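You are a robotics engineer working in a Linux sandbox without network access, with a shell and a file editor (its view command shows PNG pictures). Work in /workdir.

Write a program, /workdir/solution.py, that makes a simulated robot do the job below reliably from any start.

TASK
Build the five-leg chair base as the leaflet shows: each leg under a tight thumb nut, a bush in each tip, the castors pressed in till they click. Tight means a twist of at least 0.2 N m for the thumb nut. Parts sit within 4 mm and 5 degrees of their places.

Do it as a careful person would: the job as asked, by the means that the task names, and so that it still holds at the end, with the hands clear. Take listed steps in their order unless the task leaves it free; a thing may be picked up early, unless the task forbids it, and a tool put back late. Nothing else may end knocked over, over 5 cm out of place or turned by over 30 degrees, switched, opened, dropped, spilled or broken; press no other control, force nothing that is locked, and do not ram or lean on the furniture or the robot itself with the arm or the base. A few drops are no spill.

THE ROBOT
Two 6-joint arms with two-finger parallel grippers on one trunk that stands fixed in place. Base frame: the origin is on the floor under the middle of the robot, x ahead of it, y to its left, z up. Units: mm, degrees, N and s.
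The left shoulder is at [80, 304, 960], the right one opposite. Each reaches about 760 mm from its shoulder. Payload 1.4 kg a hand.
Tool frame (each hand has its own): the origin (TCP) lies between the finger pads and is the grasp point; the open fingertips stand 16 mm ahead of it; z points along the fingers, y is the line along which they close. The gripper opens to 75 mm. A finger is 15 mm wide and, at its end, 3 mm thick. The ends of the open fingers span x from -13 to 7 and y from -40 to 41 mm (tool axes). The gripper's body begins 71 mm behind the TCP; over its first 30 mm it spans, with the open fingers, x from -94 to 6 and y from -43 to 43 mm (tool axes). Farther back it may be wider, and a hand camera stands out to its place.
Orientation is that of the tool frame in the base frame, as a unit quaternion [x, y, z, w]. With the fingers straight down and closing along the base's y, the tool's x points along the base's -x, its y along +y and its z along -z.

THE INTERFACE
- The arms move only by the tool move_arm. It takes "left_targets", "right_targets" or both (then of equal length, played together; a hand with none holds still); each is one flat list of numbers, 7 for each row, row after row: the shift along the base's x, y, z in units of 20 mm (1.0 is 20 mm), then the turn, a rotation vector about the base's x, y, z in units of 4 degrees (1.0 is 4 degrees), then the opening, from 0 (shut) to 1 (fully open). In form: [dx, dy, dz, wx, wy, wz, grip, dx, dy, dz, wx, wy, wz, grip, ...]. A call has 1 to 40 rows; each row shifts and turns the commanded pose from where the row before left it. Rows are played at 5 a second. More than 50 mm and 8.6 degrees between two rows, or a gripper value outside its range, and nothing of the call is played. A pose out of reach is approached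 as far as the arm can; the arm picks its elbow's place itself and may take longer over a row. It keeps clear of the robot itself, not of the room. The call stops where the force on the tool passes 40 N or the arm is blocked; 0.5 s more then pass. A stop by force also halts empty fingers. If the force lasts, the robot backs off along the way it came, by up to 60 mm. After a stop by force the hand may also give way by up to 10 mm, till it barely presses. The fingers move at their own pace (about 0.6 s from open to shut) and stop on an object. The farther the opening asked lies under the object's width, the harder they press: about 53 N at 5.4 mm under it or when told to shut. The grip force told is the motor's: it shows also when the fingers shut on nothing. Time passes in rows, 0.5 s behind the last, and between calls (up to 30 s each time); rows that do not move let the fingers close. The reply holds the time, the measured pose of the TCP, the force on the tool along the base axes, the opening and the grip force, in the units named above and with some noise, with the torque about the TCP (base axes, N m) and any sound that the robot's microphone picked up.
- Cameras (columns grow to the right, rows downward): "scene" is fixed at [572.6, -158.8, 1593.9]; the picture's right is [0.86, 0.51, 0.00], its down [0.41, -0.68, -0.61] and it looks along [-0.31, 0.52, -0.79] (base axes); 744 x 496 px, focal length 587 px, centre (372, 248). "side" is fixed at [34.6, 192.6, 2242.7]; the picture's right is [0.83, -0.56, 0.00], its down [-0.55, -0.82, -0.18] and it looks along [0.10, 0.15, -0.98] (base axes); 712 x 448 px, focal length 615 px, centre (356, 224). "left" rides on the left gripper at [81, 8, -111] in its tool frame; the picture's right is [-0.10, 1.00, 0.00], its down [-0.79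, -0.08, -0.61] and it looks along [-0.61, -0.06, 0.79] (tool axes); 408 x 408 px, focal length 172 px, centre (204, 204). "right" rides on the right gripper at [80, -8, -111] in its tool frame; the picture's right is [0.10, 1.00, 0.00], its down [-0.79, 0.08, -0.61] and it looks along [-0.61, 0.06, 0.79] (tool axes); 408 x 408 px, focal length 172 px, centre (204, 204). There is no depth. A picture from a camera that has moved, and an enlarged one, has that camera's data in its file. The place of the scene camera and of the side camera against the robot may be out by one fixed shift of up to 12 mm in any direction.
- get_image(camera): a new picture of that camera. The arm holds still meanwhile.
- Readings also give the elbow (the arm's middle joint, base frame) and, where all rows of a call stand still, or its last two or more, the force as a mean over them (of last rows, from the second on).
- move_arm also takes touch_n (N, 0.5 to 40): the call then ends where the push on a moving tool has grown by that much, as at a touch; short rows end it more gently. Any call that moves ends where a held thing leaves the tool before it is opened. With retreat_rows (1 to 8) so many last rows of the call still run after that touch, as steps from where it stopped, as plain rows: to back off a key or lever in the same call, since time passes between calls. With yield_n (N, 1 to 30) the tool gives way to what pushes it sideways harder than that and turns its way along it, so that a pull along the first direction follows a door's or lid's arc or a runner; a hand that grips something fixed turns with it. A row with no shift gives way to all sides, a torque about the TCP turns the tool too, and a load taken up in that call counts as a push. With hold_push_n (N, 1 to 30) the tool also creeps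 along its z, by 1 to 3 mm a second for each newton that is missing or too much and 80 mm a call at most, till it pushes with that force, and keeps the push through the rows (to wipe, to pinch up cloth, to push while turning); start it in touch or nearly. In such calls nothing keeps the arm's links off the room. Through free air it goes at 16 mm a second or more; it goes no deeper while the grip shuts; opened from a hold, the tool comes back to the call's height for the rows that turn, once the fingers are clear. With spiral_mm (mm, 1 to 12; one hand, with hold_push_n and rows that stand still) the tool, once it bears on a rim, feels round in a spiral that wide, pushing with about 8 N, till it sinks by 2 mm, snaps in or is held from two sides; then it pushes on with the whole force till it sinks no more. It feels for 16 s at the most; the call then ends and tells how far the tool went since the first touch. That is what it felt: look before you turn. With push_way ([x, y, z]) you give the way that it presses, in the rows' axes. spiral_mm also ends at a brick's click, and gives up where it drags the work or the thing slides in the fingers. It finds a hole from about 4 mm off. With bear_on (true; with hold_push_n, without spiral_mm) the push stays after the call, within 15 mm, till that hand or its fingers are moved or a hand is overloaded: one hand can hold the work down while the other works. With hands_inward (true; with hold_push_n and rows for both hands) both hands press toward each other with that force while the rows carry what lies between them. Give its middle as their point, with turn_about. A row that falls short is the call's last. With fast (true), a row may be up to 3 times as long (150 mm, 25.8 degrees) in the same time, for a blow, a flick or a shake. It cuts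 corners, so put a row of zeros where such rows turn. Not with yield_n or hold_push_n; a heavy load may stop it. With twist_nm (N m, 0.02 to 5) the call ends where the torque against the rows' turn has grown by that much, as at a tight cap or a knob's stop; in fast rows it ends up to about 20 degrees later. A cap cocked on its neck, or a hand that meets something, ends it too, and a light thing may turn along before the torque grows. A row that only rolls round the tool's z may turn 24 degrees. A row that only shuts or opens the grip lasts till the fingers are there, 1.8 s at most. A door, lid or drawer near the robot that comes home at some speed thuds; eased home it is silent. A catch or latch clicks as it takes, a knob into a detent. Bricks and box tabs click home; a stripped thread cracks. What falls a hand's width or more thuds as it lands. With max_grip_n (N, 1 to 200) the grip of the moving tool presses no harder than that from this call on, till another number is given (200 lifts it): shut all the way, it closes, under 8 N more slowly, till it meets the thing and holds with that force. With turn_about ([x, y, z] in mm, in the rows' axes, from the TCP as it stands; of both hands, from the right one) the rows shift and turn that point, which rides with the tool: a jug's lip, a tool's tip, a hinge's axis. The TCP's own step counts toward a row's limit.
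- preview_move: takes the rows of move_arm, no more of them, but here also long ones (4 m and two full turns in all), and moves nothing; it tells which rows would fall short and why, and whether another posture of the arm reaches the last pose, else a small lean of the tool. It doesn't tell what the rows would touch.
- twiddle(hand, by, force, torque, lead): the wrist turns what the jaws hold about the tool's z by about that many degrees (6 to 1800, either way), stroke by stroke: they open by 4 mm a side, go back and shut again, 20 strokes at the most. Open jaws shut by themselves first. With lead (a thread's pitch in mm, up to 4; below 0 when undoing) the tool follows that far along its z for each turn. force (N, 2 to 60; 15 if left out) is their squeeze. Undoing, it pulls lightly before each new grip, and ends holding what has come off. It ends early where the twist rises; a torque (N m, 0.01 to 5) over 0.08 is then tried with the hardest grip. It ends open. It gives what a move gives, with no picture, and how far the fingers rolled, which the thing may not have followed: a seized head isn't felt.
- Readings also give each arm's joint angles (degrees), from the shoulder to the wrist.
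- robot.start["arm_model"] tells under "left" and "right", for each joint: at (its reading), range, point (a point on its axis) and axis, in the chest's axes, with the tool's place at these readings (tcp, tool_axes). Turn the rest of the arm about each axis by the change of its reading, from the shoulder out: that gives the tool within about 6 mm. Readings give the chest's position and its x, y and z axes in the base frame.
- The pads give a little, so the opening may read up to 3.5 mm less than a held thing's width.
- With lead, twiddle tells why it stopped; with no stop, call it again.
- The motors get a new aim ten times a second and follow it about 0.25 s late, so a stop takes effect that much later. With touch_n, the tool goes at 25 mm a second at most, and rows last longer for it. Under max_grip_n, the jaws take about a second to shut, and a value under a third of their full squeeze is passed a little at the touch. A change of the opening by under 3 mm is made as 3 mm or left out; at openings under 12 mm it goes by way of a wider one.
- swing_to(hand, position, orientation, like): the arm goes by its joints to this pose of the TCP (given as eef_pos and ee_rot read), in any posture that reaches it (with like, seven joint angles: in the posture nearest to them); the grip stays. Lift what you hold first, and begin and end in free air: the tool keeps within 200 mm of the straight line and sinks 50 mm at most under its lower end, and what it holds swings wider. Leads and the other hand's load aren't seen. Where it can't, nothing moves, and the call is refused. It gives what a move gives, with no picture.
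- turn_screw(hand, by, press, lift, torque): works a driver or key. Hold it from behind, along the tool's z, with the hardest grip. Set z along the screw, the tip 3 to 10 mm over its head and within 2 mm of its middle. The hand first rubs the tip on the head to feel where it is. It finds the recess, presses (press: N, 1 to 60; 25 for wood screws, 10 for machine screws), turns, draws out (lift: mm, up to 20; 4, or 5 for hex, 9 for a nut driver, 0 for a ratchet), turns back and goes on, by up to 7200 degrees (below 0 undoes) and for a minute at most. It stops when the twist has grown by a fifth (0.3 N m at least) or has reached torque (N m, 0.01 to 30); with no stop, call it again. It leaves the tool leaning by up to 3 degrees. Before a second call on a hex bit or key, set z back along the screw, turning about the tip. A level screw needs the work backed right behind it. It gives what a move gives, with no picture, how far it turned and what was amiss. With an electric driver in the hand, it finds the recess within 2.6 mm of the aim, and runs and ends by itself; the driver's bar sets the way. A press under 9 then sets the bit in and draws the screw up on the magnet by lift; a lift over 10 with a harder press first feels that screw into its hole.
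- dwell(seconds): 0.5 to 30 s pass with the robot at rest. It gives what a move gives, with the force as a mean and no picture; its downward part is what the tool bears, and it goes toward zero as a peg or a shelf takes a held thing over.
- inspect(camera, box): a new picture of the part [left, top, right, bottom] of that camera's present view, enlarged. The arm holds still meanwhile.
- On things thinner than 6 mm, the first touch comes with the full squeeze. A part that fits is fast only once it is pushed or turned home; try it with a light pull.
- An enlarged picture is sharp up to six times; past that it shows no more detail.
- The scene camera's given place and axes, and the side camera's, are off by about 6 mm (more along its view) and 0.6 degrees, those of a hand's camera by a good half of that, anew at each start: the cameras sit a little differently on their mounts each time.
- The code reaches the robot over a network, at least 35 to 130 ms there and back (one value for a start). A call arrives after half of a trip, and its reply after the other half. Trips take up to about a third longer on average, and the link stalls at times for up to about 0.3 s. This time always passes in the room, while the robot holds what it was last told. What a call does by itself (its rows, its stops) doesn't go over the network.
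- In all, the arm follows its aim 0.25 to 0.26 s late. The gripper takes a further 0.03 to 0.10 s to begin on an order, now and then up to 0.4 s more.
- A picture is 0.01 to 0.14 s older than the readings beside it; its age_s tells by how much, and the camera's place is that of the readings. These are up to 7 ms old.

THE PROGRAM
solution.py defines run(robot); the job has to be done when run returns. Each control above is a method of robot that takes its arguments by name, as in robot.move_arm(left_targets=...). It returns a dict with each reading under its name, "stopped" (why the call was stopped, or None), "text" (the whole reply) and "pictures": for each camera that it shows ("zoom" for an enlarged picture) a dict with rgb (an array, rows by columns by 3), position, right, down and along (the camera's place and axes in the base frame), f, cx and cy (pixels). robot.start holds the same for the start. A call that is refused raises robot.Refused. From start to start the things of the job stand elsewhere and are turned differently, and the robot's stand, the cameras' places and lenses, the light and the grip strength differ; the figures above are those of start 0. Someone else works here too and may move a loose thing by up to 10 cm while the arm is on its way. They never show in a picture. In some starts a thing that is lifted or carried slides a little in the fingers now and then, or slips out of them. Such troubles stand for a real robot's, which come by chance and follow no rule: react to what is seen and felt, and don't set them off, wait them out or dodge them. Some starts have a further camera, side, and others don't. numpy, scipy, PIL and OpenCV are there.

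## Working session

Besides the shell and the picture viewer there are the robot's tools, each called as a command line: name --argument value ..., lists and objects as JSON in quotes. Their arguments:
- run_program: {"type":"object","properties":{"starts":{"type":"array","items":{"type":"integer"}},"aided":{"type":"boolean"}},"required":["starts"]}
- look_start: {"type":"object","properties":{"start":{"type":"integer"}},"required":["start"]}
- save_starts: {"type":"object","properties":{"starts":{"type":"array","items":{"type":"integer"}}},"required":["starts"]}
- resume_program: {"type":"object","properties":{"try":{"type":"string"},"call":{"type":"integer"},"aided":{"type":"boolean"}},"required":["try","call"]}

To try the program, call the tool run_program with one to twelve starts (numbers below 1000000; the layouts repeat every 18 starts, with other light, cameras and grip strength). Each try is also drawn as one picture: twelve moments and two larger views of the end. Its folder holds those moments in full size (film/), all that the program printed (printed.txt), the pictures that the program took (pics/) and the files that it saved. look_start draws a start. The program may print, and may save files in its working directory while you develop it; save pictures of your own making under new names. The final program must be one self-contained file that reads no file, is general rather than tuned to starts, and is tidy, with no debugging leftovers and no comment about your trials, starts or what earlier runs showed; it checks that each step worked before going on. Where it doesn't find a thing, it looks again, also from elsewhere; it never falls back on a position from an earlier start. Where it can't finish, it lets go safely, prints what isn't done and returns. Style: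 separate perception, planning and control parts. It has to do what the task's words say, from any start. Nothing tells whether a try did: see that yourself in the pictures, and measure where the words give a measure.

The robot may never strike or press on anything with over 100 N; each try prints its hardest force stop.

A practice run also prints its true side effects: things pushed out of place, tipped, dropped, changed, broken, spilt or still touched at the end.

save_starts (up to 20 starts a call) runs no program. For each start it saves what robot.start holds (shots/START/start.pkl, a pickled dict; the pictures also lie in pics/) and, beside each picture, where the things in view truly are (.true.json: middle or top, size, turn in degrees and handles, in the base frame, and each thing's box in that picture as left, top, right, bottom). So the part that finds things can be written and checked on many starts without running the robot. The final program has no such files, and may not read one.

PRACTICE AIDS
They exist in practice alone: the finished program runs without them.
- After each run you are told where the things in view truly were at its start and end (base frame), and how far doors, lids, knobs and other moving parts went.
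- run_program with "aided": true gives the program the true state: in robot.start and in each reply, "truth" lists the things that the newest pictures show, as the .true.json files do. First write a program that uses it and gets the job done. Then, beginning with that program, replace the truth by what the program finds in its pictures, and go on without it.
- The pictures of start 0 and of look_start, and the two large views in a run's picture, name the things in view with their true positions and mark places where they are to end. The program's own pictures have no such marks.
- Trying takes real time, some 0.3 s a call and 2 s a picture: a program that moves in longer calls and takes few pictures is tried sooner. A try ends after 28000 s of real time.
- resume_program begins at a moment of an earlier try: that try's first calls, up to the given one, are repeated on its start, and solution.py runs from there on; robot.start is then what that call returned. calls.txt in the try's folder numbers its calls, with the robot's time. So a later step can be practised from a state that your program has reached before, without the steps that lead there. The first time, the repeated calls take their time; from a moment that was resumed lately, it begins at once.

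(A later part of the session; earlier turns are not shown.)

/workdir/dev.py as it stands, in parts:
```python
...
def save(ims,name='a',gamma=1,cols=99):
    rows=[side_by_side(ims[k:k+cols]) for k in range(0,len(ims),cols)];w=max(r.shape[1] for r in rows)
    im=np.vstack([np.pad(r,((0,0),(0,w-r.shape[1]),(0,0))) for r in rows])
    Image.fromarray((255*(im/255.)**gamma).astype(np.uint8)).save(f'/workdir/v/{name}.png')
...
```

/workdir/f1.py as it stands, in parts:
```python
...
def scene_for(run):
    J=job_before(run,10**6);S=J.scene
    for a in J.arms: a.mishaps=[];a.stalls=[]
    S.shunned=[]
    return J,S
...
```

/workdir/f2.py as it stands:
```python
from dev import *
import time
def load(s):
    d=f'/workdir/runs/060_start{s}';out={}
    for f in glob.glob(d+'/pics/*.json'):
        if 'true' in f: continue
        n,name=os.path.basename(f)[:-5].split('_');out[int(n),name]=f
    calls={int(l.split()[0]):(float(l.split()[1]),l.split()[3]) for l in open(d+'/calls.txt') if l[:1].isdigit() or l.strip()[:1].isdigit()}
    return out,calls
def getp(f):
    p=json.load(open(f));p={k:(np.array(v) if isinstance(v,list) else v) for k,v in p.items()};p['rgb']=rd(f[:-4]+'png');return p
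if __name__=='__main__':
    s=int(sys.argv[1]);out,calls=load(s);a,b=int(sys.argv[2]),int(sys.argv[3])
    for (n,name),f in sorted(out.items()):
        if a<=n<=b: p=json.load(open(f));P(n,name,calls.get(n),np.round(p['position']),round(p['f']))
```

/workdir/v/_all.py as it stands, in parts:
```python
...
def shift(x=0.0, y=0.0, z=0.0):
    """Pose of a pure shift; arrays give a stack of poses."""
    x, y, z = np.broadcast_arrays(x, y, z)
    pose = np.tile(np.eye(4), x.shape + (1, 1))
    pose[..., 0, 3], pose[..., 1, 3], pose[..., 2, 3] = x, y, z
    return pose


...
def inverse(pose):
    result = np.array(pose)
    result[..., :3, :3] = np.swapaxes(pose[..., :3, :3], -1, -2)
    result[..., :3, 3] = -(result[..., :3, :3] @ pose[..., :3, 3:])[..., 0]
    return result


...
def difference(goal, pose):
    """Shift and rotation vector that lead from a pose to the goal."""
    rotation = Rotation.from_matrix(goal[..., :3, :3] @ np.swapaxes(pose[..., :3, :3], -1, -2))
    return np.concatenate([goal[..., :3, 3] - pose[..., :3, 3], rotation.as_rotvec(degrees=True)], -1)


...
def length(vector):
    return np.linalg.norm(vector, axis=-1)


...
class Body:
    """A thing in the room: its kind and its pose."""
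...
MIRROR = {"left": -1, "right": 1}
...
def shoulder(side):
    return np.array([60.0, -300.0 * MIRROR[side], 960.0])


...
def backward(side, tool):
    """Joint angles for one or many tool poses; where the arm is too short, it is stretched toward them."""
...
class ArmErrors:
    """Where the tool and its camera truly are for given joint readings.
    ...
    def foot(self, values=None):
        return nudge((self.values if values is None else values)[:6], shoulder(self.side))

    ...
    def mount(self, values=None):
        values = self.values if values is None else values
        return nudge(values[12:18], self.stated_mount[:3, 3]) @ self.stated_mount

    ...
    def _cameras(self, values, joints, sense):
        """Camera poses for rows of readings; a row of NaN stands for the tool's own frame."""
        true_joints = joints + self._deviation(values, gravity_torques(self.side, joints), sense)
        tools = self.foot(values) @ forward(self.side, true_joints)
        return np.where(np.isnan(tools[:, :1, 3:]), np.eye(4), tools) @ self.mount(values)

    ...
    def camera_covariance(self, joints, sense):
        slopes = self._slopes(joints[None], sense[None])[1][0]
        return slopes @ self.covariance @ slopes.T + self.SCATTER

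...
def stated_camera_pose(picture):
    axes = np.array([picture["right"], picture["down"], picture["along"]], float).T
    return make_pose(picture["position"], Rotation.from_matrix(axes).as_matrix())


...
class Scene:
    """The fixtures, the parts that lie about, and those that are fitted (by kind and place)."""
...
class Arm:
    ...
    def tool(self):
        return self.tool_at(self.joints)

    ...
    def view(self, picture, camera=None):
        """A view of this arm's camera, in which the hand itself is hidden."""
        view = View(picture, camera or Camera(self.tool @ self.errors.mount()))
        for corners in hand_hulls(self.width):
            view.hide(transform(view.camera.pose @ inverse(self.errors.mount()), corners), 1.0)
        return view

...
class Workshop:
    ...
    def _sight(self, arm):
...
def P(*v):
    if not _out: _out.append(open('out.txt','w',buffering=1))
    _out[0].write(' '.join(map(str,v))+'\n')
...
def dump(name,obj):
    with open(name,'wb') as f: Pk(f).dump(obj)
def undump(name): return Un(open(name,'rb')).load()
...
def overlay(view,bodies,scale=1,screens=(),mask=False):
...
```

View /workdir/v/a.png

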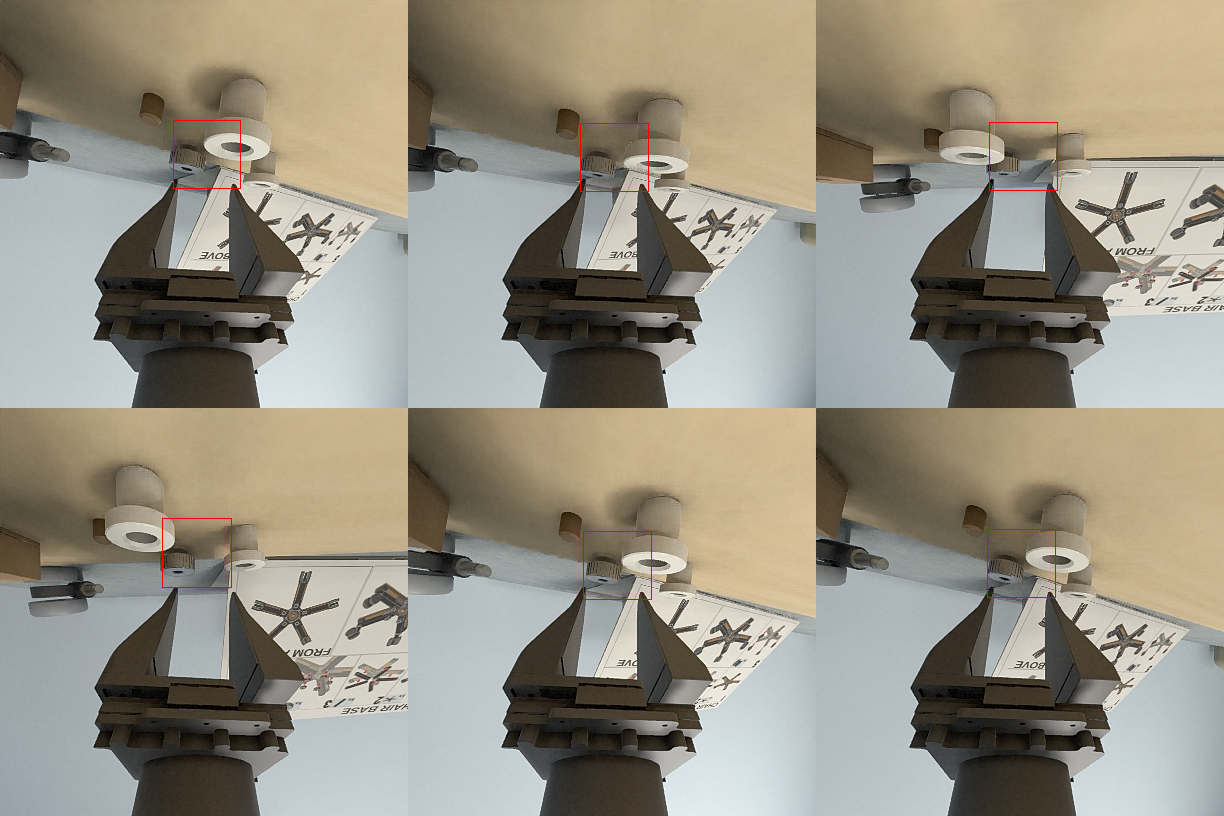

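```bash
cd /workdir && grep -h "def find_shift" -A20 m/*.py; grep -h "def find_camera" -A30 m/*.py;  grep -h "^class ArmErrors" -A75 m/*.py; grep -h "^class Fit" -A75 m/*.py
```

```text
def find_shift(view, bodies, screens):
    """How far bodies that stand together truly are beside their places, by a search in a close view."""
    camera, start, results = view.camera, view.camera.pose, []
    points, tangents = placed_edges(view, bodies, screens)
    x, y = grid(*[np.arange(-8, 8.1, 1.0)] * 2)
    shifts = np.c_[x, y, 0 * x]
    scores = view.agreement(points + shifts[:, None], tangents, 5).sum(1)
    for _ in range(3):
        best = shifts[scores.argmax()]
        scores[length(shifts - best) < 2.2] = -np.inf
        camera.pose = shift(*-best) @ start
        fit = Fit([view], bodies, {camera: sliding(1.5, 0)}, (6, 4, 3, 2), screens)
        results.append((sum(fit.hits.values()) - 0.5 * length(best), start[:3, 3] - camera.position))
    camera.pose = start
    return max(results, key=lambda result: result[0])[1]


def find_camera(view, bodies, covariance, screens=()):
    """Fits a view's camera to known bodies, after a search over its turn if that is unsure."""
    camera, start = view.camera, view.camera.pose
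    reach = min(2.5 * np.sqrt(np.diag(covariance)[3:].max()), 10.5)
def find_camera(view, bodies, covariance, screens=()):
    """Fits a view's camera to known bodies, after a search over its turn if that is unsure."""
    camera, start = view.camera, view.camera.pose
    reach = min(2.5 * np.sqrt(np.diag(covariance)[3:].max()), 10.5)
    if reach > 1.5:
        points, tangents = (edges[::2] for edges in placed_edges(view, bodies, screens))
        steps = np.arange(-reach, reach + 0.1, 1.3)
        turns = Rotation.from_rotvec(np.transpose(grid(steps, steps, steps)), degrees=True).as_matrix()
        scores = view.agreement((points - camera.position) @ turns + camera.position, tangents @ turns, 4).sum(1)
        starts = [make_pose(camera.position, turns[k] @ start[:3, :3]) for k in np.argsort(-scores)[[0, 3, 9]]]
        freedom = loosely(12, 2)
    else:
        starts, freedom = [start], 2 * np.linalg.cholesky(covariance)
    results = []
    for camera.pose in starts:
        results.append((Fit([view], bodies, {camera: freedom}, (9, 7, 5, 4, 3, 2, 2), screens), camera.pose))
    fit, camera.pose = max(results, key=lambda result: sum(result[0].hits.values()))
    return fit
class ArmErrors:
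    """Where the tool and its camera truly are for given joint readings.

    The values are the shift and turn of the arm's foot, the offsets of the six
    joints, the shift and turn of the camera on its mount, and the sag of the big
    and of the small joints. A sense tells, from -1 to 1, which way each joint last moved.
    """

    LIKELY = np.r_[np.zeros(18), 0.05, 0.45]
    SPREAD = np.r_[[15.0] * 3, [0.7] * 3, [2.0] * 6, [3.5] * 3, [0.5] * 3, 0.03, 0.15]
    BACKLASH = np.array([0.12, 0.07, 0.04, 0.03, 0.08, 0.06])
    SCATTER = np.diag([0.7] * 3 + [0.12] * 3) ** 2

    def __init__(self, side, stated_mount):
        self.side, self.stated_mount = side, stated_mount
        self.values, self.covariance = self.LIKELY.copy(), np.diag(self.SPREAD ** 2)
        self.sightings = []

    def foot(self, values=None):
        return nudge((self.values if values is None else values)[:6], shoulder(self.side))

    def _deviation(self, values, torques, sense):
        return values[6:12] + np.r_[0, values[[18, 18, 19, 19]], 0] * torques - self.BACKLASH * sense

    def mount(self, values=None):
        values = self.values if values is None else values
        return nudge(values[12:18], self.stated_mount[:3, 3]) @ self.stated_mount

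    def links(self, joints, sense=0.0):
        true_joints = joints + self._deviation(self.values, gravity_torques(self.side, joints), sense)
        return self.foot() @ np.array(link_poses(self.side, true_joints))

    def joints_for(self, tool, sense=0.0):
        """The readings at which the tool truly has this pose or these poses."""
        joints = backward(self.side, inverse(self.foot()) @ tool)
        return joints - self._deviation(self.values, gravity_torques(self.side, joints), sense)

    def _cameras(self, values, joints, sense):
        """Camera poses for rows of readings; a row of NaN stands for the tool's own frame."""
        true_joints = joints + self._deviation(values, gravity_torques(self.side, joints), sense)
        tools = self.foot(values) @ forward(self.side, true_joints)
        return np.where(np.isnan(tools[:, :1, 3:]), np.eye(4), tools) @ self.mount(values)

    def _slopes(self, joints, sense):
        cameras = self._cameras(self.values, joints, sense)
        slopes = [difference(self._cameras(self.values + step, joints, sense), cameras) / step.sum()
                  for step in np.diag(self.SPREAD) * 1e-3]
        return cameras, np.stack(slopes, -1)

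    def camera_covariance(self, joints, sense):
        slopes = self._slopes(joints[None], sense[None])[1][0]
        return slopes @ self.covariance @ slopes.T + self.SCATTER

    def learn(self, joints, sense, camera_pose, covariance):
        """Takes in where the camera was found at these readings, and fits all sightings anew."""
        self.sightings.append((joints, sense, camera_pose, np.linalg.inv(4 * covariance + self.SCATTER)))
        joints, sense, found, weights = (np.array(column) for column in zip(*self.sightings))
        for turn in range(6):
            cameras, slopes = self._slopes(joints, sense)
            misses = difference(found, cameras)
            surprise = np.einsum("ni,nij,nj->n", misses, weights, misses)
            trust = weights / (1 + (turn > 1) * surprise / 15)[:, None, None]
            self.covariance = np.linalg.inv(np.diag(self.SPREAD ** -2)
                                            + np.einsum("nia,nij,njb->ab", slopes, trust, slopes))
            self.values = self.values + self.covariance @ (
                np.einsum("nia,nij,nj->a", slopes, trust, misses) + (self.LIKELY - self.values) / self.SPREAD ** 2)
class Fit:
    """Moves cameras and bodies until the bodies' edges lie on those in the views.

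    freedom maps each camera or body that may move to a 6 x 6 matrix whose columns
    are its likely shifts and turns. Bodies under screens only hide others.
    """

    EDGE_NOISE, SHAPE_NOISE = 0.6, 0.3          # pixels and mm

    def __init__(self, views, bodies, freedom, reaches=(8, 6, 4, 3, 2, 2), screens=()):
        self.views, self.bodies = views, bodies
        self.screens = [body for body in screens if body not in bodies]
        self.columns = {thing: slice(6 * k, 6 * k + 6) for k, thing in enumerate(freedom)}
        self.freedom, self.starts = freedom, {thing: thing.pose for thing in freedom}
        self.state = np.zeros(6 * len(freedom))
        self.information = np.eye(len(self.state))
        for number, reach in enumerate(reaches):
            if number % 2 == 0:
                self._choose_edges()
            matches = self._match(reach)
            for _ in range(3 if freedom else 0):
                self._step(matches, reach)
        self._rate(self._match(2.5))

    def _choose_edges(self):
        solids = [solid for body in self.bodies + self.screens for solid in body.solids()]
        edges = [(view, body, *visible_edges(view, body, solids))
                 for view in self.views for body in self.bodies]
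        self.edges = [entry for entry in edges if len(entry[2])]

    def _match(self, reach):
        return [match_edges(view, transform(body.pose, points), tangents @ body.pose[:3, :3].T, reach)
                for view, body, points, tangents in self.edges]

    def _step(self, matches, reach):
        information, pull = np.eye(len(self.state)), self.state.copy()
        for (view, body, points, _), (places, normals, weights) in zip(self.edges, matches):
            placed = transform(body.pose, points)
            local = view.local(placed)
            misses = ((view.project(placed) - places) * normals).sum(1)
            slopes = np.c_[normals, -(normals * local[:, :2]).sum(1) / local[:, 2]]
            slopes = (slopes * view.focal / local[:, 2:]) @ view.camera.pose[:3, :3].T
            rows = np.zeros((len(points), len(self.state)))
            for thing, sign in ((body, 1), (view.camera, -1)):
                if thing in self.freedom:
                    turns = np.radians(np.cross(placed - thing.position, slopes))
                    rows[:, self.columns[thing]] = sign * np.c_[slopes, turns] @ self.freedom[thing]
            noise = np.hypot(self.EDGE_NOISE, self.SHAPE_NOISE * view.focal / local[:, 2])
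            weights = weights / (1 + (misses / np.maximum(noise, reach / 4)) ** 2) / noise ** 2
            information += rows.T @ (rows * weights[:, None])
            pull += rows.T @ (weights * misses)
        self.state -= np.linalg.solve(information, pull)
        self.information = information
        for thing, start in self.starts.items():
            thing.pose = nudge(self.freedom[thing] @ self.state[self.columns[thing]], start[:3, 3]) @ start

    def _rate(self, matches):
        self.seen = {body: 0 for body in self.bodies}
        self.hits = {body: 0.0 for body in self.bodies}
        for (view, body, points, _), (places, _, weights) in zip(self.edges, matches):
            misses = length(view.project(transform(body.pose, points)) - places)
            tolerance = 0.9 + 0.2 * view.scale(body.position)
            self.seen[body] += len(points)
            self.hits[body] += (weights * (misses < tolerance)).sum()

    def support(self, body=None):
        """The share of a body's visible edge points (or of all) that lie on an edge."""
        bodies = self.bodies if body is None else [body]
        return sum(self.hits[b] for b in bodies) / max(sum(self.seen[b] for b in bodies), 1)

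    def covariance(self, thing):
        columns, freedom = self.columns[thing], self.freedom[thing]
        return freedom @ np.linalg.inv(self.information)[columns, columns] @ freedom.T


def grid(*axes):
```

```bash
cd /workdir && tail -75 runs/060_start142/calls.txt | awk '{printf "%s:%s ", $2,substr($4,1,3)}'; echo; python - <<'E'
from f4 import *
out,calls=load(142)
ims=[]
for k in [k for k in sorted(out) if k[0]>1250]:
    p=getp(out[k]);im=cv2.resize(p['rgb'],(240,240));cv2.putText(im,f"{k[0]} {k[1][0]} {np.round(p['position']).astype(int)}",(2,12),0,0.4,(255,255,0),1);ims.append(im)
save(ims[:30],cols=6,gamma=0.8)
E
```

```text
2807.0:mov 2809.5:mov 2809.6:get 2809.7:ins 2812.4:mov 2815.3:mov 2815.4:get 2815.5:ins 2816.0:get 2816.5:get 2817.4:swi 2818.6:mov 2820.3:mov 2820.4:get 2820.5:ins 2824.3:mov 2824.4:get 2824.5:ins 2827.7:mov 2828.5:swi 2829.7:mov 2832.5:mov 2832.6:get 2832.7:ins 2837.0:mov 2837.1:get 2837.1:ins 2840.4:mov 2843.6:mov 2846.6:mov 2849.6:mov 2852.6:mov 2855.5:mov 2856.4:swi 2857.5:mov 2860.6:mov 2860.6:get 2860.7:ins 2868.6:mov 2868.7:get 2868.7:ins 2872.4:mov 2873.3:swi 2874.5:mov 2876.2:mov 2876.3:get 2876.4:ins 2879.6:mov 2879.7:get 2879.8:ins 2883.1:mov 2886.3:mov 2889.4:mov 2892.6:mov 2893.4:swi 2894.6:mov 2897.6:mov 2897.7:get 2897.8:ins 2901.4:mov 2901.4:get 2901.5:ins 2905.1:mov 2908.5:mov 2911.8:mov 2915.0:mov 2918.2:mov 2921.4:mov 2924.6:mov 2925.5:mov 2926.7:mov 2928.9:mov 2929.0:get 2929.1:ins 2934.0:mov 
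```

View /workdir/v/a.png

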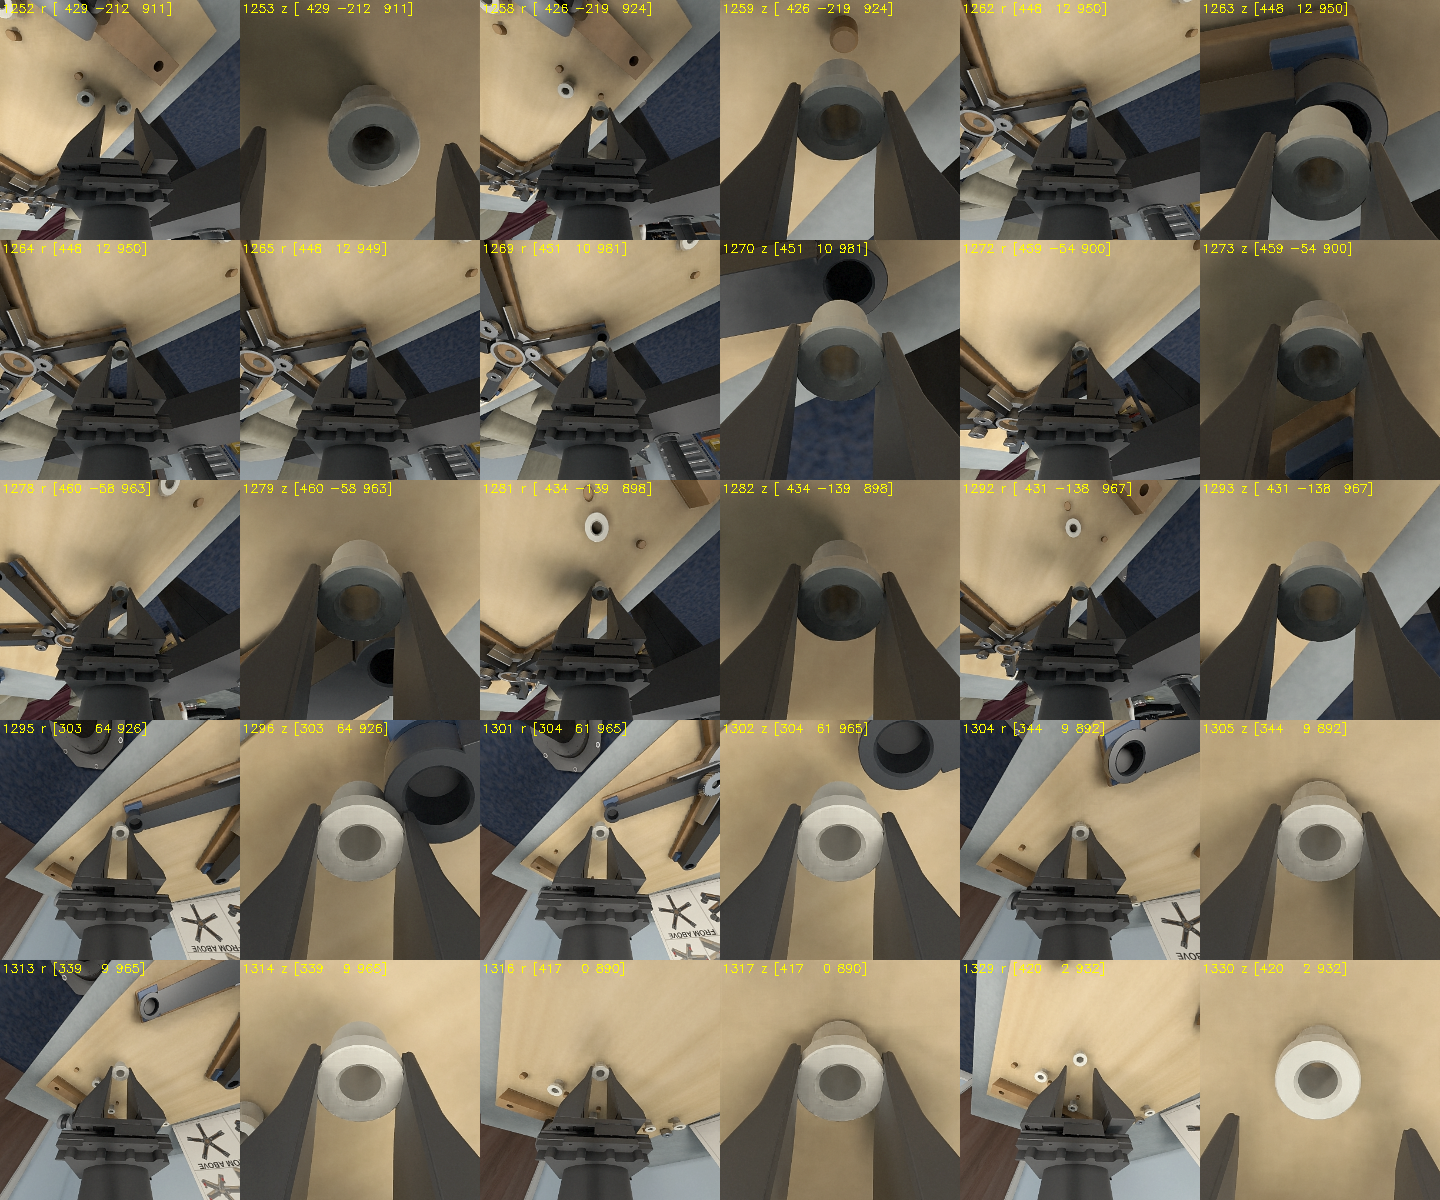

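```bash
cd /workdir && cat > f8.py <<'E'
from f2 import *
from f1 import scene_for
s=int(sys.argv[1]);out,calls=load(s)
b,h,l,c=pickle.load(open(f'v/loc{s}.pkl','rb'));J,_=scene_for('051_start88');W=J.shop
S=W.scene=Scene(Body('board',b),Body('hub',h),Body('leaflet',l))
from scipy.spatial.transform import Rotation
NOM={sd:W.arms[sd].errors.stated_mount for sd in MIRROR}
def setarm(arm,p):
    q=backward(arm.side,stated_camera_pose(p)@inverse(NOM[arm.side]));arm.sense=np.sign(q-arm.joints);arm.joints=q;arm.width=75;arm.correction=np.eye(4);arm.picture=lambda:p
W.hide_arms=lambda view,but=None:view
ims=[]
for sd in MIRROR:
    arm=W.arms[sd];arm.errors=ArmErrors(sd,NOM[sd])
    if sd=='right': arm.errors.values[:3]=W.arms['left'].errors.values[:3];S.mount.pose=W.arms['left'].errors.foot()
    for k in sorted(out):
        if 0<k[0]<61 and k[1]==sd:
            p=getp(out[k]);setarm(arm,p);pred=arm.tool@arm.errors.mount();n=len(arm.errors.sightings);ok=W._sight(arm)
            f=arm.errors.sightings[-1]
            P(k,np.round(p['position']),ok,np.round(difference(f[2],pred),1) if ok else '',np.round(np.sqrt(np.diag(np.linalg.inv(f[3]))),1) if ok else '')
            if sd=='right': ims.append(overlay(arm.view(p),[S.board,S.hub]))
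    P(sd,np.round(arm.errors.values,1))
    for (q,se,cp,w) in arm.errors.sightings:
        if not np.isnan(q[0]): P('   res',np.round(difference(cp,arm.errors._cameras(arm.errors.values,q[None],se[None])[0]),1))
pickle.dump({sd:W.arms[sd].errors.__dict__ for sd in MIRROR},open(f'v/err{s}.pkl','wb'))
arm=W.arms['right']
for n in map(int,sys.argv[2:]):
    p=getp(out[n,'right']);setarm(arm,p);v=arm.view(p);ims.append(overlay(v,[S.board]));pred=v.camera.pose
    P(n,'sigma',np.round(np.sqrt(np.diag(arm.errors.camera_covariance(arm.joints,arm.sense))),1))
save(ims,cols=4,gamma=0.8)
E
python f8.py 142 918 954 1281
```

```text
(11, 'left') [ 343.  243. 1049.] True [13.6 17.1 -0.7  0.8 -2.6 -2.8] [1.3 1.5 1.1 0.2 0.2 0.1]
(14, 'left') [ 421.  415. 1014.] True [ -2.1  21.5 -10.7  -3.8  -1.1   0.5] [1.3 1.5 1.1 0.2 0.2 0.2]
(17, 'left') [ 348.    0. 1009.] True [ 0.1  8.4  1.2 -2.7  0.   0.4] [1.  1.1 1.  0.2 0.2 0.1]
(19, 'left') [390. 162. 926.] True [-0.1  2.5 -0.6 -0.5  0.  -0.4] [1.1 1.4 0.8 0.1 0.2 0.2]
(22, 'left') [374. 350. 982.] True [-0.9 -0.  -0.4 -0.1 -0.2 -0.1] [1.  1.3 0.9 0.1 0.2 0.1]
(24, 'left') [ 254.   81. 1013.] True [ 0.6  2.  -0.1 -0.4  0.7  0.2] [0.8 1.2 1.1 0.1 0.2 0.1]
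(27, 'left') [452. 115. 965.] True [ 1.2  1.7  0.3 -0.  -0.1 -0.1] [1.1 1.2 0.8 0.1 0.2 0.2]
(29, 'left') [320. 208. 968.] True [-1.1  1.8  1.3 -0.1  0.1  0.1] [0.9 1.3 1.  0.1 0.2 0.1]
left [ 1.6 27.5 -5.3  0.4 -0.2  0.1 -0.9  0.4 -0.5 -2.3 -3.1 -2.9 -2.4  0.8 -1.9 -0.1 -0.4  0.1  0.   0.3]
   res [  0.  -16.9   5.7   3.5   0.2  -0.3]
   res [ 0.2  1.7 -0.4 -0.1 -0.1 -0. ]
   res [-0.6 -3.9 -0.9  0.6 -0.3 -0. ]
   res [ 0.7 -0.6 -0.3 -0.1 -0.  -0. ]
   res [ 0.1 -0.4 -0.2  0.   0.  -0.1]
   res [ 0.   0.1  0.1 -0.1  0.2  0.1]
   res [ 0.3  0.9 -0.   0.  -0.1 -0.1]
   res [-0.6  1.4  1.  -0.1  0.   0.1]
(34, 'right') [ 305. -227. 1066.] True [ 10.7 -12.4   3.8   3.3  -1.5  -1.6] [1.4 1.  1.5 0.2 0.2 0.1]
(37, 'right') [ 247.   -8. 1001.] True [ 0.4 -8.3 -5.9  0.3 -1.   0.9] [1.  1.6 1.3 0.2 0.2 0.1]
(40, 'right') [ 449. -350. 1012.] True [-2.7  8.6 -4.1 -1.3 -0.7 -1. ] [1.9 1.7 1.5 0.4 0.3 0.2]
(42, 'right') [ 374. -215.  936.] False  
(45, 'right') [248. -79. 983.] False  
(48, 'right') [ 320. -353. 1019.] True [-4.  -0.3 -5.9 -0.1 -0.2 -0.4] [1.3 0.9 1.5 0.2 0.2 0.1]
(51, 'right') [401. -90. 965.] False  
(53, 'right') [ 468. -202.  959.] False  
(56, 'right') [ 293. -219.  970.] True [ 1.1  8.6  1.4 -1.3  0.   0.2] [1.2 0.9 1.2 0.1 0.3 0.1]
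(58, 'right') [ 304. -213. 1098.] True [ 6.9  9.1  1.1 -1.4  0.7 -0.3] [1.5 1.1 1.6 0.2 0.3 0.1]
right [ 7.6 10.3 -7.2  1.3 -0.4  0.1  0.4  0.1 -1.3 -0.3 -0.5  2.3 -4.6  0.6  5.1  0.1 -0.2  0.   0.   0.4]
   res [ 0.2 -3.6  4.8  0.8  0.3  0.2]
   res [  1.4 -12.3  -0.3   1.1  -0.    1. ]
   res [-2.5  4.   0.4 -0.7 -0.5 -0.8]
   res [-3.5 -2.9 -4.1  0.6 -0.3 -0.1]
   res [ 0.5  3.6  1.2 -0.5  0.   0.3]
   res [ 4.7  4.9  1.1 -0.8  0.6 -0.2]
918 sigma [2.9 3.3 3.  0.4 0.4 0.4]
954 sigma [2.8 3.3 2.9 0.5 0.4 0.4]
1281 sigma [2.2 2.  1.8 0.4 0.4 0.2]
```

View /workdir/v/a.png

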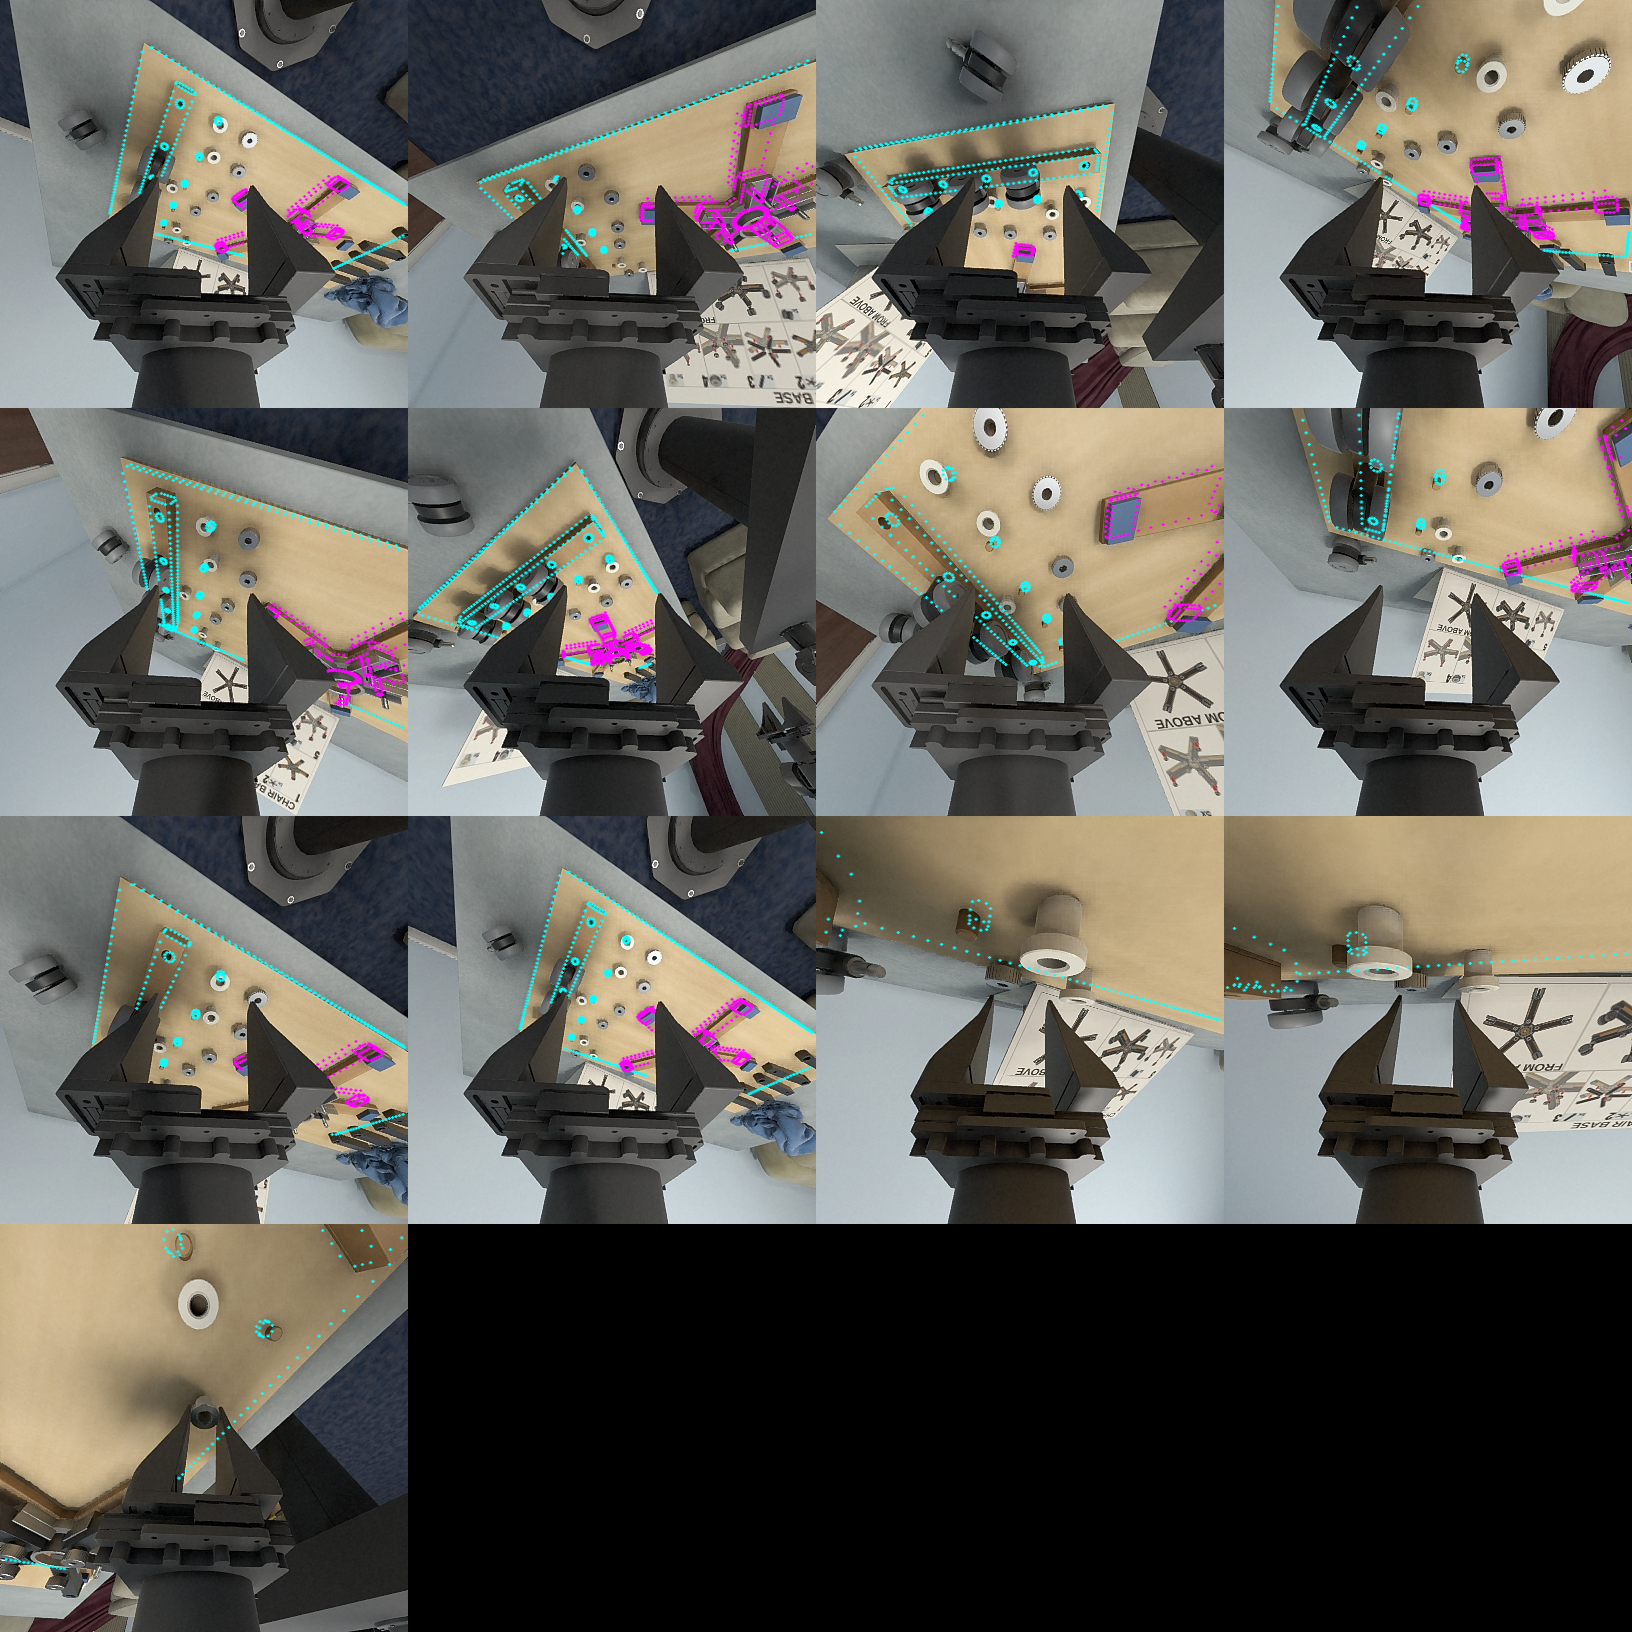

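```bash
cd /workdir && cat > f9.py <<'E'
from dev import *
for d in sorted(glob.glob('runs/05[13]_start*')+glob.glob('runs/044_start*')+glob.glob('runs/038_start*')):
    ks=sorted(int(f.split('ck_')[1][:-4]) for f in glob.glob(d+'/ck_*'))
    if not ks: continue
    try: J=undump(f'{d}/ck_{ks[min(1,len(ks)-1)]}.pkl')
    except Exception as e: P(d,'fail');continue
    L,R=[a.errors for a in J.arms];row=[]
    for E in (L,R):
        r=np.array([difference(cp,E._cameras(E.values,q[None],se[None])[0]) for q,se,cp,w in E.sightings if not np.isnan(q[0])])
        row.append(f"n{len(r)} med {np.median(length(r[:,:3])):.1f} max {length(r[:,:3]).max():4.1f}")
    P(d[5:].ljust(13),np.round(L.values[:6],1),'R-L',np.round(difference(R.foot()@shift(*shoulder('right')),L.foot()@shift(*shoulder('right'))),1),'|',' | '.join(row))
E
python f9.py; python f8.py 136 | tail -22
```

```text
044_start57   [ 7.1  1.2  0.7  0.2 -0.5  0. ] R-L [-0.8  0.8  2.6 -0.2 -0.3  0.1] | n9 med 1.1 max  2.7 | n9 med 1.3 max  3.7
044_start59   [-11.6   3.7  -3.    0.2  -0.8   0.1] R-L [12.5 -2.4  6.2 -0.3  0.4 -0.1] | n9 med 1.0 max  1.4 | n9 med 1.3 max  3.0
044_start60   [10.6 -1.7 -3.6 -0.1 -0.6 -0.1] R-L [-4.8 -0.  -1.1  0.1 -0.1  0.1] | n9 med 1.1 max  2.8 | n9 med 1.9 max  2.5
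044_start61   [ -6.9  -9.3 -10.9   0.1   0.    0. ] R-L [-13.7   2.3   5.1  -0.2  -0.5   0. ] | n9 med 0.7 max  2.0 | n9 med 0.9 max  3.5
044_start64   [25.  -8.6 -4.3  0.4 -0.2  0.1] R-L [-21.7  -1.4   4.2  -0.6  -0.1  -0. ] | n9 med 1.4 max  4.0 | n9 med 1.2 max  3.1
044_start68   [18.1 11.6 -3.4  0.4 -0.   0.1] R-L [-7.4 -4.3  5.5 -0.7 -0.7 -0.1] | n9 med 0.9 max  1.9 | n9 med 0.9 max  1.9
051_start72   [-8.7  4.1 -9.2 -0.5 -0.9  0. ] R-L [ 8.1 -3.3 -0.2  0.3  0.6 -0. ] | n8 med 0.7 max  1.1 | n7 med 1.5 max  4.7
051_start74   [10.3 -4.5  0.6  0.  -0.3 -0. ] R-L [ 5.4 -2.6  3.4 -0.  -0.4  0.1] | n9 med 0.7 max  2.9 | n9 med 0.7 max  1.8
051_start78   [  8.  -16.9  -5.4  -0.2  -0.6  -0. ] R-L [ 1.1  2.5  0.6 -0.  -0.2  0.1] | n9 med 0.9 max  1.5 | n9 med 1.1 max  1.6
051_start80   [  0.6 -18.8   2.2   0.1  -0.5   0. ] R-L [-8.4  1.5 -0.9 -0.2 -0.5  0.1] | n9 med 1.1 max  2.1 | n9 med 0.9 max  1.5
051_start82   [20.   8.3 -0.6  0.5 -0.1  0. ] R-L [-25.2  -1.7   4.9  -0.6  -0.3   0. ] | n9 med 0.9 max  3.5 | n9 med 1.0 max  1.4
051_start85   [-8.9  0.8  6.4  0.1 -0.4 -0. ] R-L [16.  -5.1  1.1 -0.2 -0.4  0.1] | n9 med 1.6 max  2.0 | n9 med 0.9 max  2.2
051_start86   [15.2 11.6 -2.3  0.4  0.   0.1] R-L [-7.8 -3.9  5.8 -0.7 -0.7 -0.1] | n9 med 1.0 max  1.7 | n9 med 0.8 max  1.7
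051_start88   [-11.7  -1.9   5.4   0.3   0.1   0.1] R-L [ 9.1 -6.5  2.7 -0.4 -0.6 -0.1] | n8 med 0.8 max  1.7 | n9 med 1.0 max  2.2
051_start89   [-1.2  6.6 -1.3  0.  -0.5 -0.1] R-L [ 0.5 -2.7  2.9 -0.  -0.1  0.1] | n9 med 0.7 max  1.8 | n9 med 0.8 max  2.4
053_start109  [-44.   12.   15.3   0.   -0.3   0. ] R-L [30.7  2.  -0.8 -0.1  0.2  0. ] | n8 med 1.8 max  3.5 | n9 med 1.4 max  3.7
053_start111  [-3.3  0.9  8.2  0.2 -0.6 -0.1] R-L [-5.2  1.1  0.5 -0.2 -0.2  0.1] | n9 med 1.3 max  4.1 | n9 med 0.9 max  2.7
053_start112  [ 1.4  1.3  2.3  0.5 -0.7  0. ] R-L [-20.1  -2.3   8.9  -0.5   0.6  -0.1] | n9 med 0.9 max  1.9 | n9 med 1.7 max  3.2
053_start113  [ 4.2  1.   1.2  0.1 -0.8  0.1] R-L [14.1 -2.3  2.5 -0.3  0.2 -0.1] | n9 med 0.8 max  1.9 | n9 med 0.8 max  2.4
053_start115  [  5.4   1.6 -11.3   0.1  -0.    0.1] R-L [-7.8  1.1  6.2 -0.1 -0.5  0.1] | n9 med 0.8 max  2.1 | n9 med 1.2 max  2.6
053_start117  [ 6.1 11.1 -7.   0.2 -0.6  0. ] R-L [-13.9   1.6   3.6  -0.1   0.5   0. ] | n9 med 0.7 max  1.6 | n9 med 1.1 max  1.7
053_start119  [-13.4   4.4  -8.8   0.2  -0.4   0.1] R-L [20.2  0.8  4.   0.  -0.3 -0. ] | n9 med 0.9 max  1.7 | n9 med 1.2 max  2.7
053_start120  [-7.8  8.1 -3.5 -0.  -0.4  0. ] R-L [ 2.1 -3.2  5.6 -0.1 -0.2 -0. ] | n9 med 1.1 max  1.8 | n9 med 1.0 max  3.1
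053_start123  [-31.3  17.4  -0.5   0.4  -0.2   0. ] R-L [31.2 -1.9  9.7 -0.5 -0.1 -0.1] | n9 med 1.3 max  2.9 | n9 med 1.2 max  2.1
   res [-1.2  3.1  0.8 -0.1 -0.1  0.1]
   res [-2.9  0.6 -2.7 -0.1 -0.4  0. ]
   res [ 0.   0.3  1.1  0.1  0.1 -0. ]
(38, 'right') [ 255. -159. 1066.] True [-19.7   6.    2.3   1.   -1.9   0.4] [1.4 1.  1.5 0.2 0.3 0.1]
(41, 'right') [ 185.   24. 1016.] True [-0.5 -1.4 -1.1  0.4 -0.3 -0.1] [1.  1.5 1.2 0.2 0.2 0.2]
(44, 'right') [ 449. -270. 1016.] True [ 1.4  1.5  1.1 -0.6  0.1  0. ] [1.9 1.7 1.3 0.4 0.3 0.2]
(46, 'right') [ 344. -149.  942.] True [-0.3 -3.2 -0.3 -0.  -0.4 -0. ] [0.8 0.8 0.8 0.1 0.2 0.1]
(49, 'right') [198. -44. 995.] True [-0.8  1.2 -0.9  0.1 -0.1 -0.1] [0.8 1.  1.1 0.1 0.2 0.1]
(51, 'right') [ 320. -294. 1023.] True [ 0.9 -0.9 -1.   0.1 -0.   0.1] [1.5 0.9 1.4 0.2 0.2 0.2]
(54, 'right') [352. -18. 980.] True [-0.7  0.2 -0.2 -0.1 -0.2 -0. ] [1.  1.  0.9 0.2 0.2 0.1]
(56, 'right') [ 445. -117.  964.] True [-1.4  0.3 -0.4  0.1 -0.1  0.1] [1.1 0.9 1.  0.1 0.2 0.2]
(59, 'right') [ 271. -168.  979.] True [ 0.6 -0.6  1.7 -0.2  0.3 -0. ] [1.2 0.8 1.2 0.1 0.3 0.1]
right [-1.2  4.4  3.1 -0.1 -0.3  0.   0.2 -0.1 -0.3 -2.   0.3  0.4 -1.4  2.5 -2.5 -0.1  0.3 -0.5  0.   0.5]
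   res [ 0.3  0.9  1.2 -0.1  0.2  0. ]
   res [ 0.3  0.   0.6 -0.   0.  -0. ]
   res [ 1.5  3.2  1.5 -0.6  0.3  0. ]
   res [ 0.4 -1.1 -0.1  0.  -0.1 -0.1]
   res [ 0.1  0.9 -0.1  0.  -0.  -0.1]
   res [ 0.5 -0.4 -1.2  0.1 -0.   0.1]
   res [-0.5  0.1 -0.2 -0.  -0.1 -0. ]
   res [-1.3  0.  -0.5  0.  -0.2  0.1]
   res [ 0.7 -0.4  1.5 -0.1  0.2 -0. ]
```

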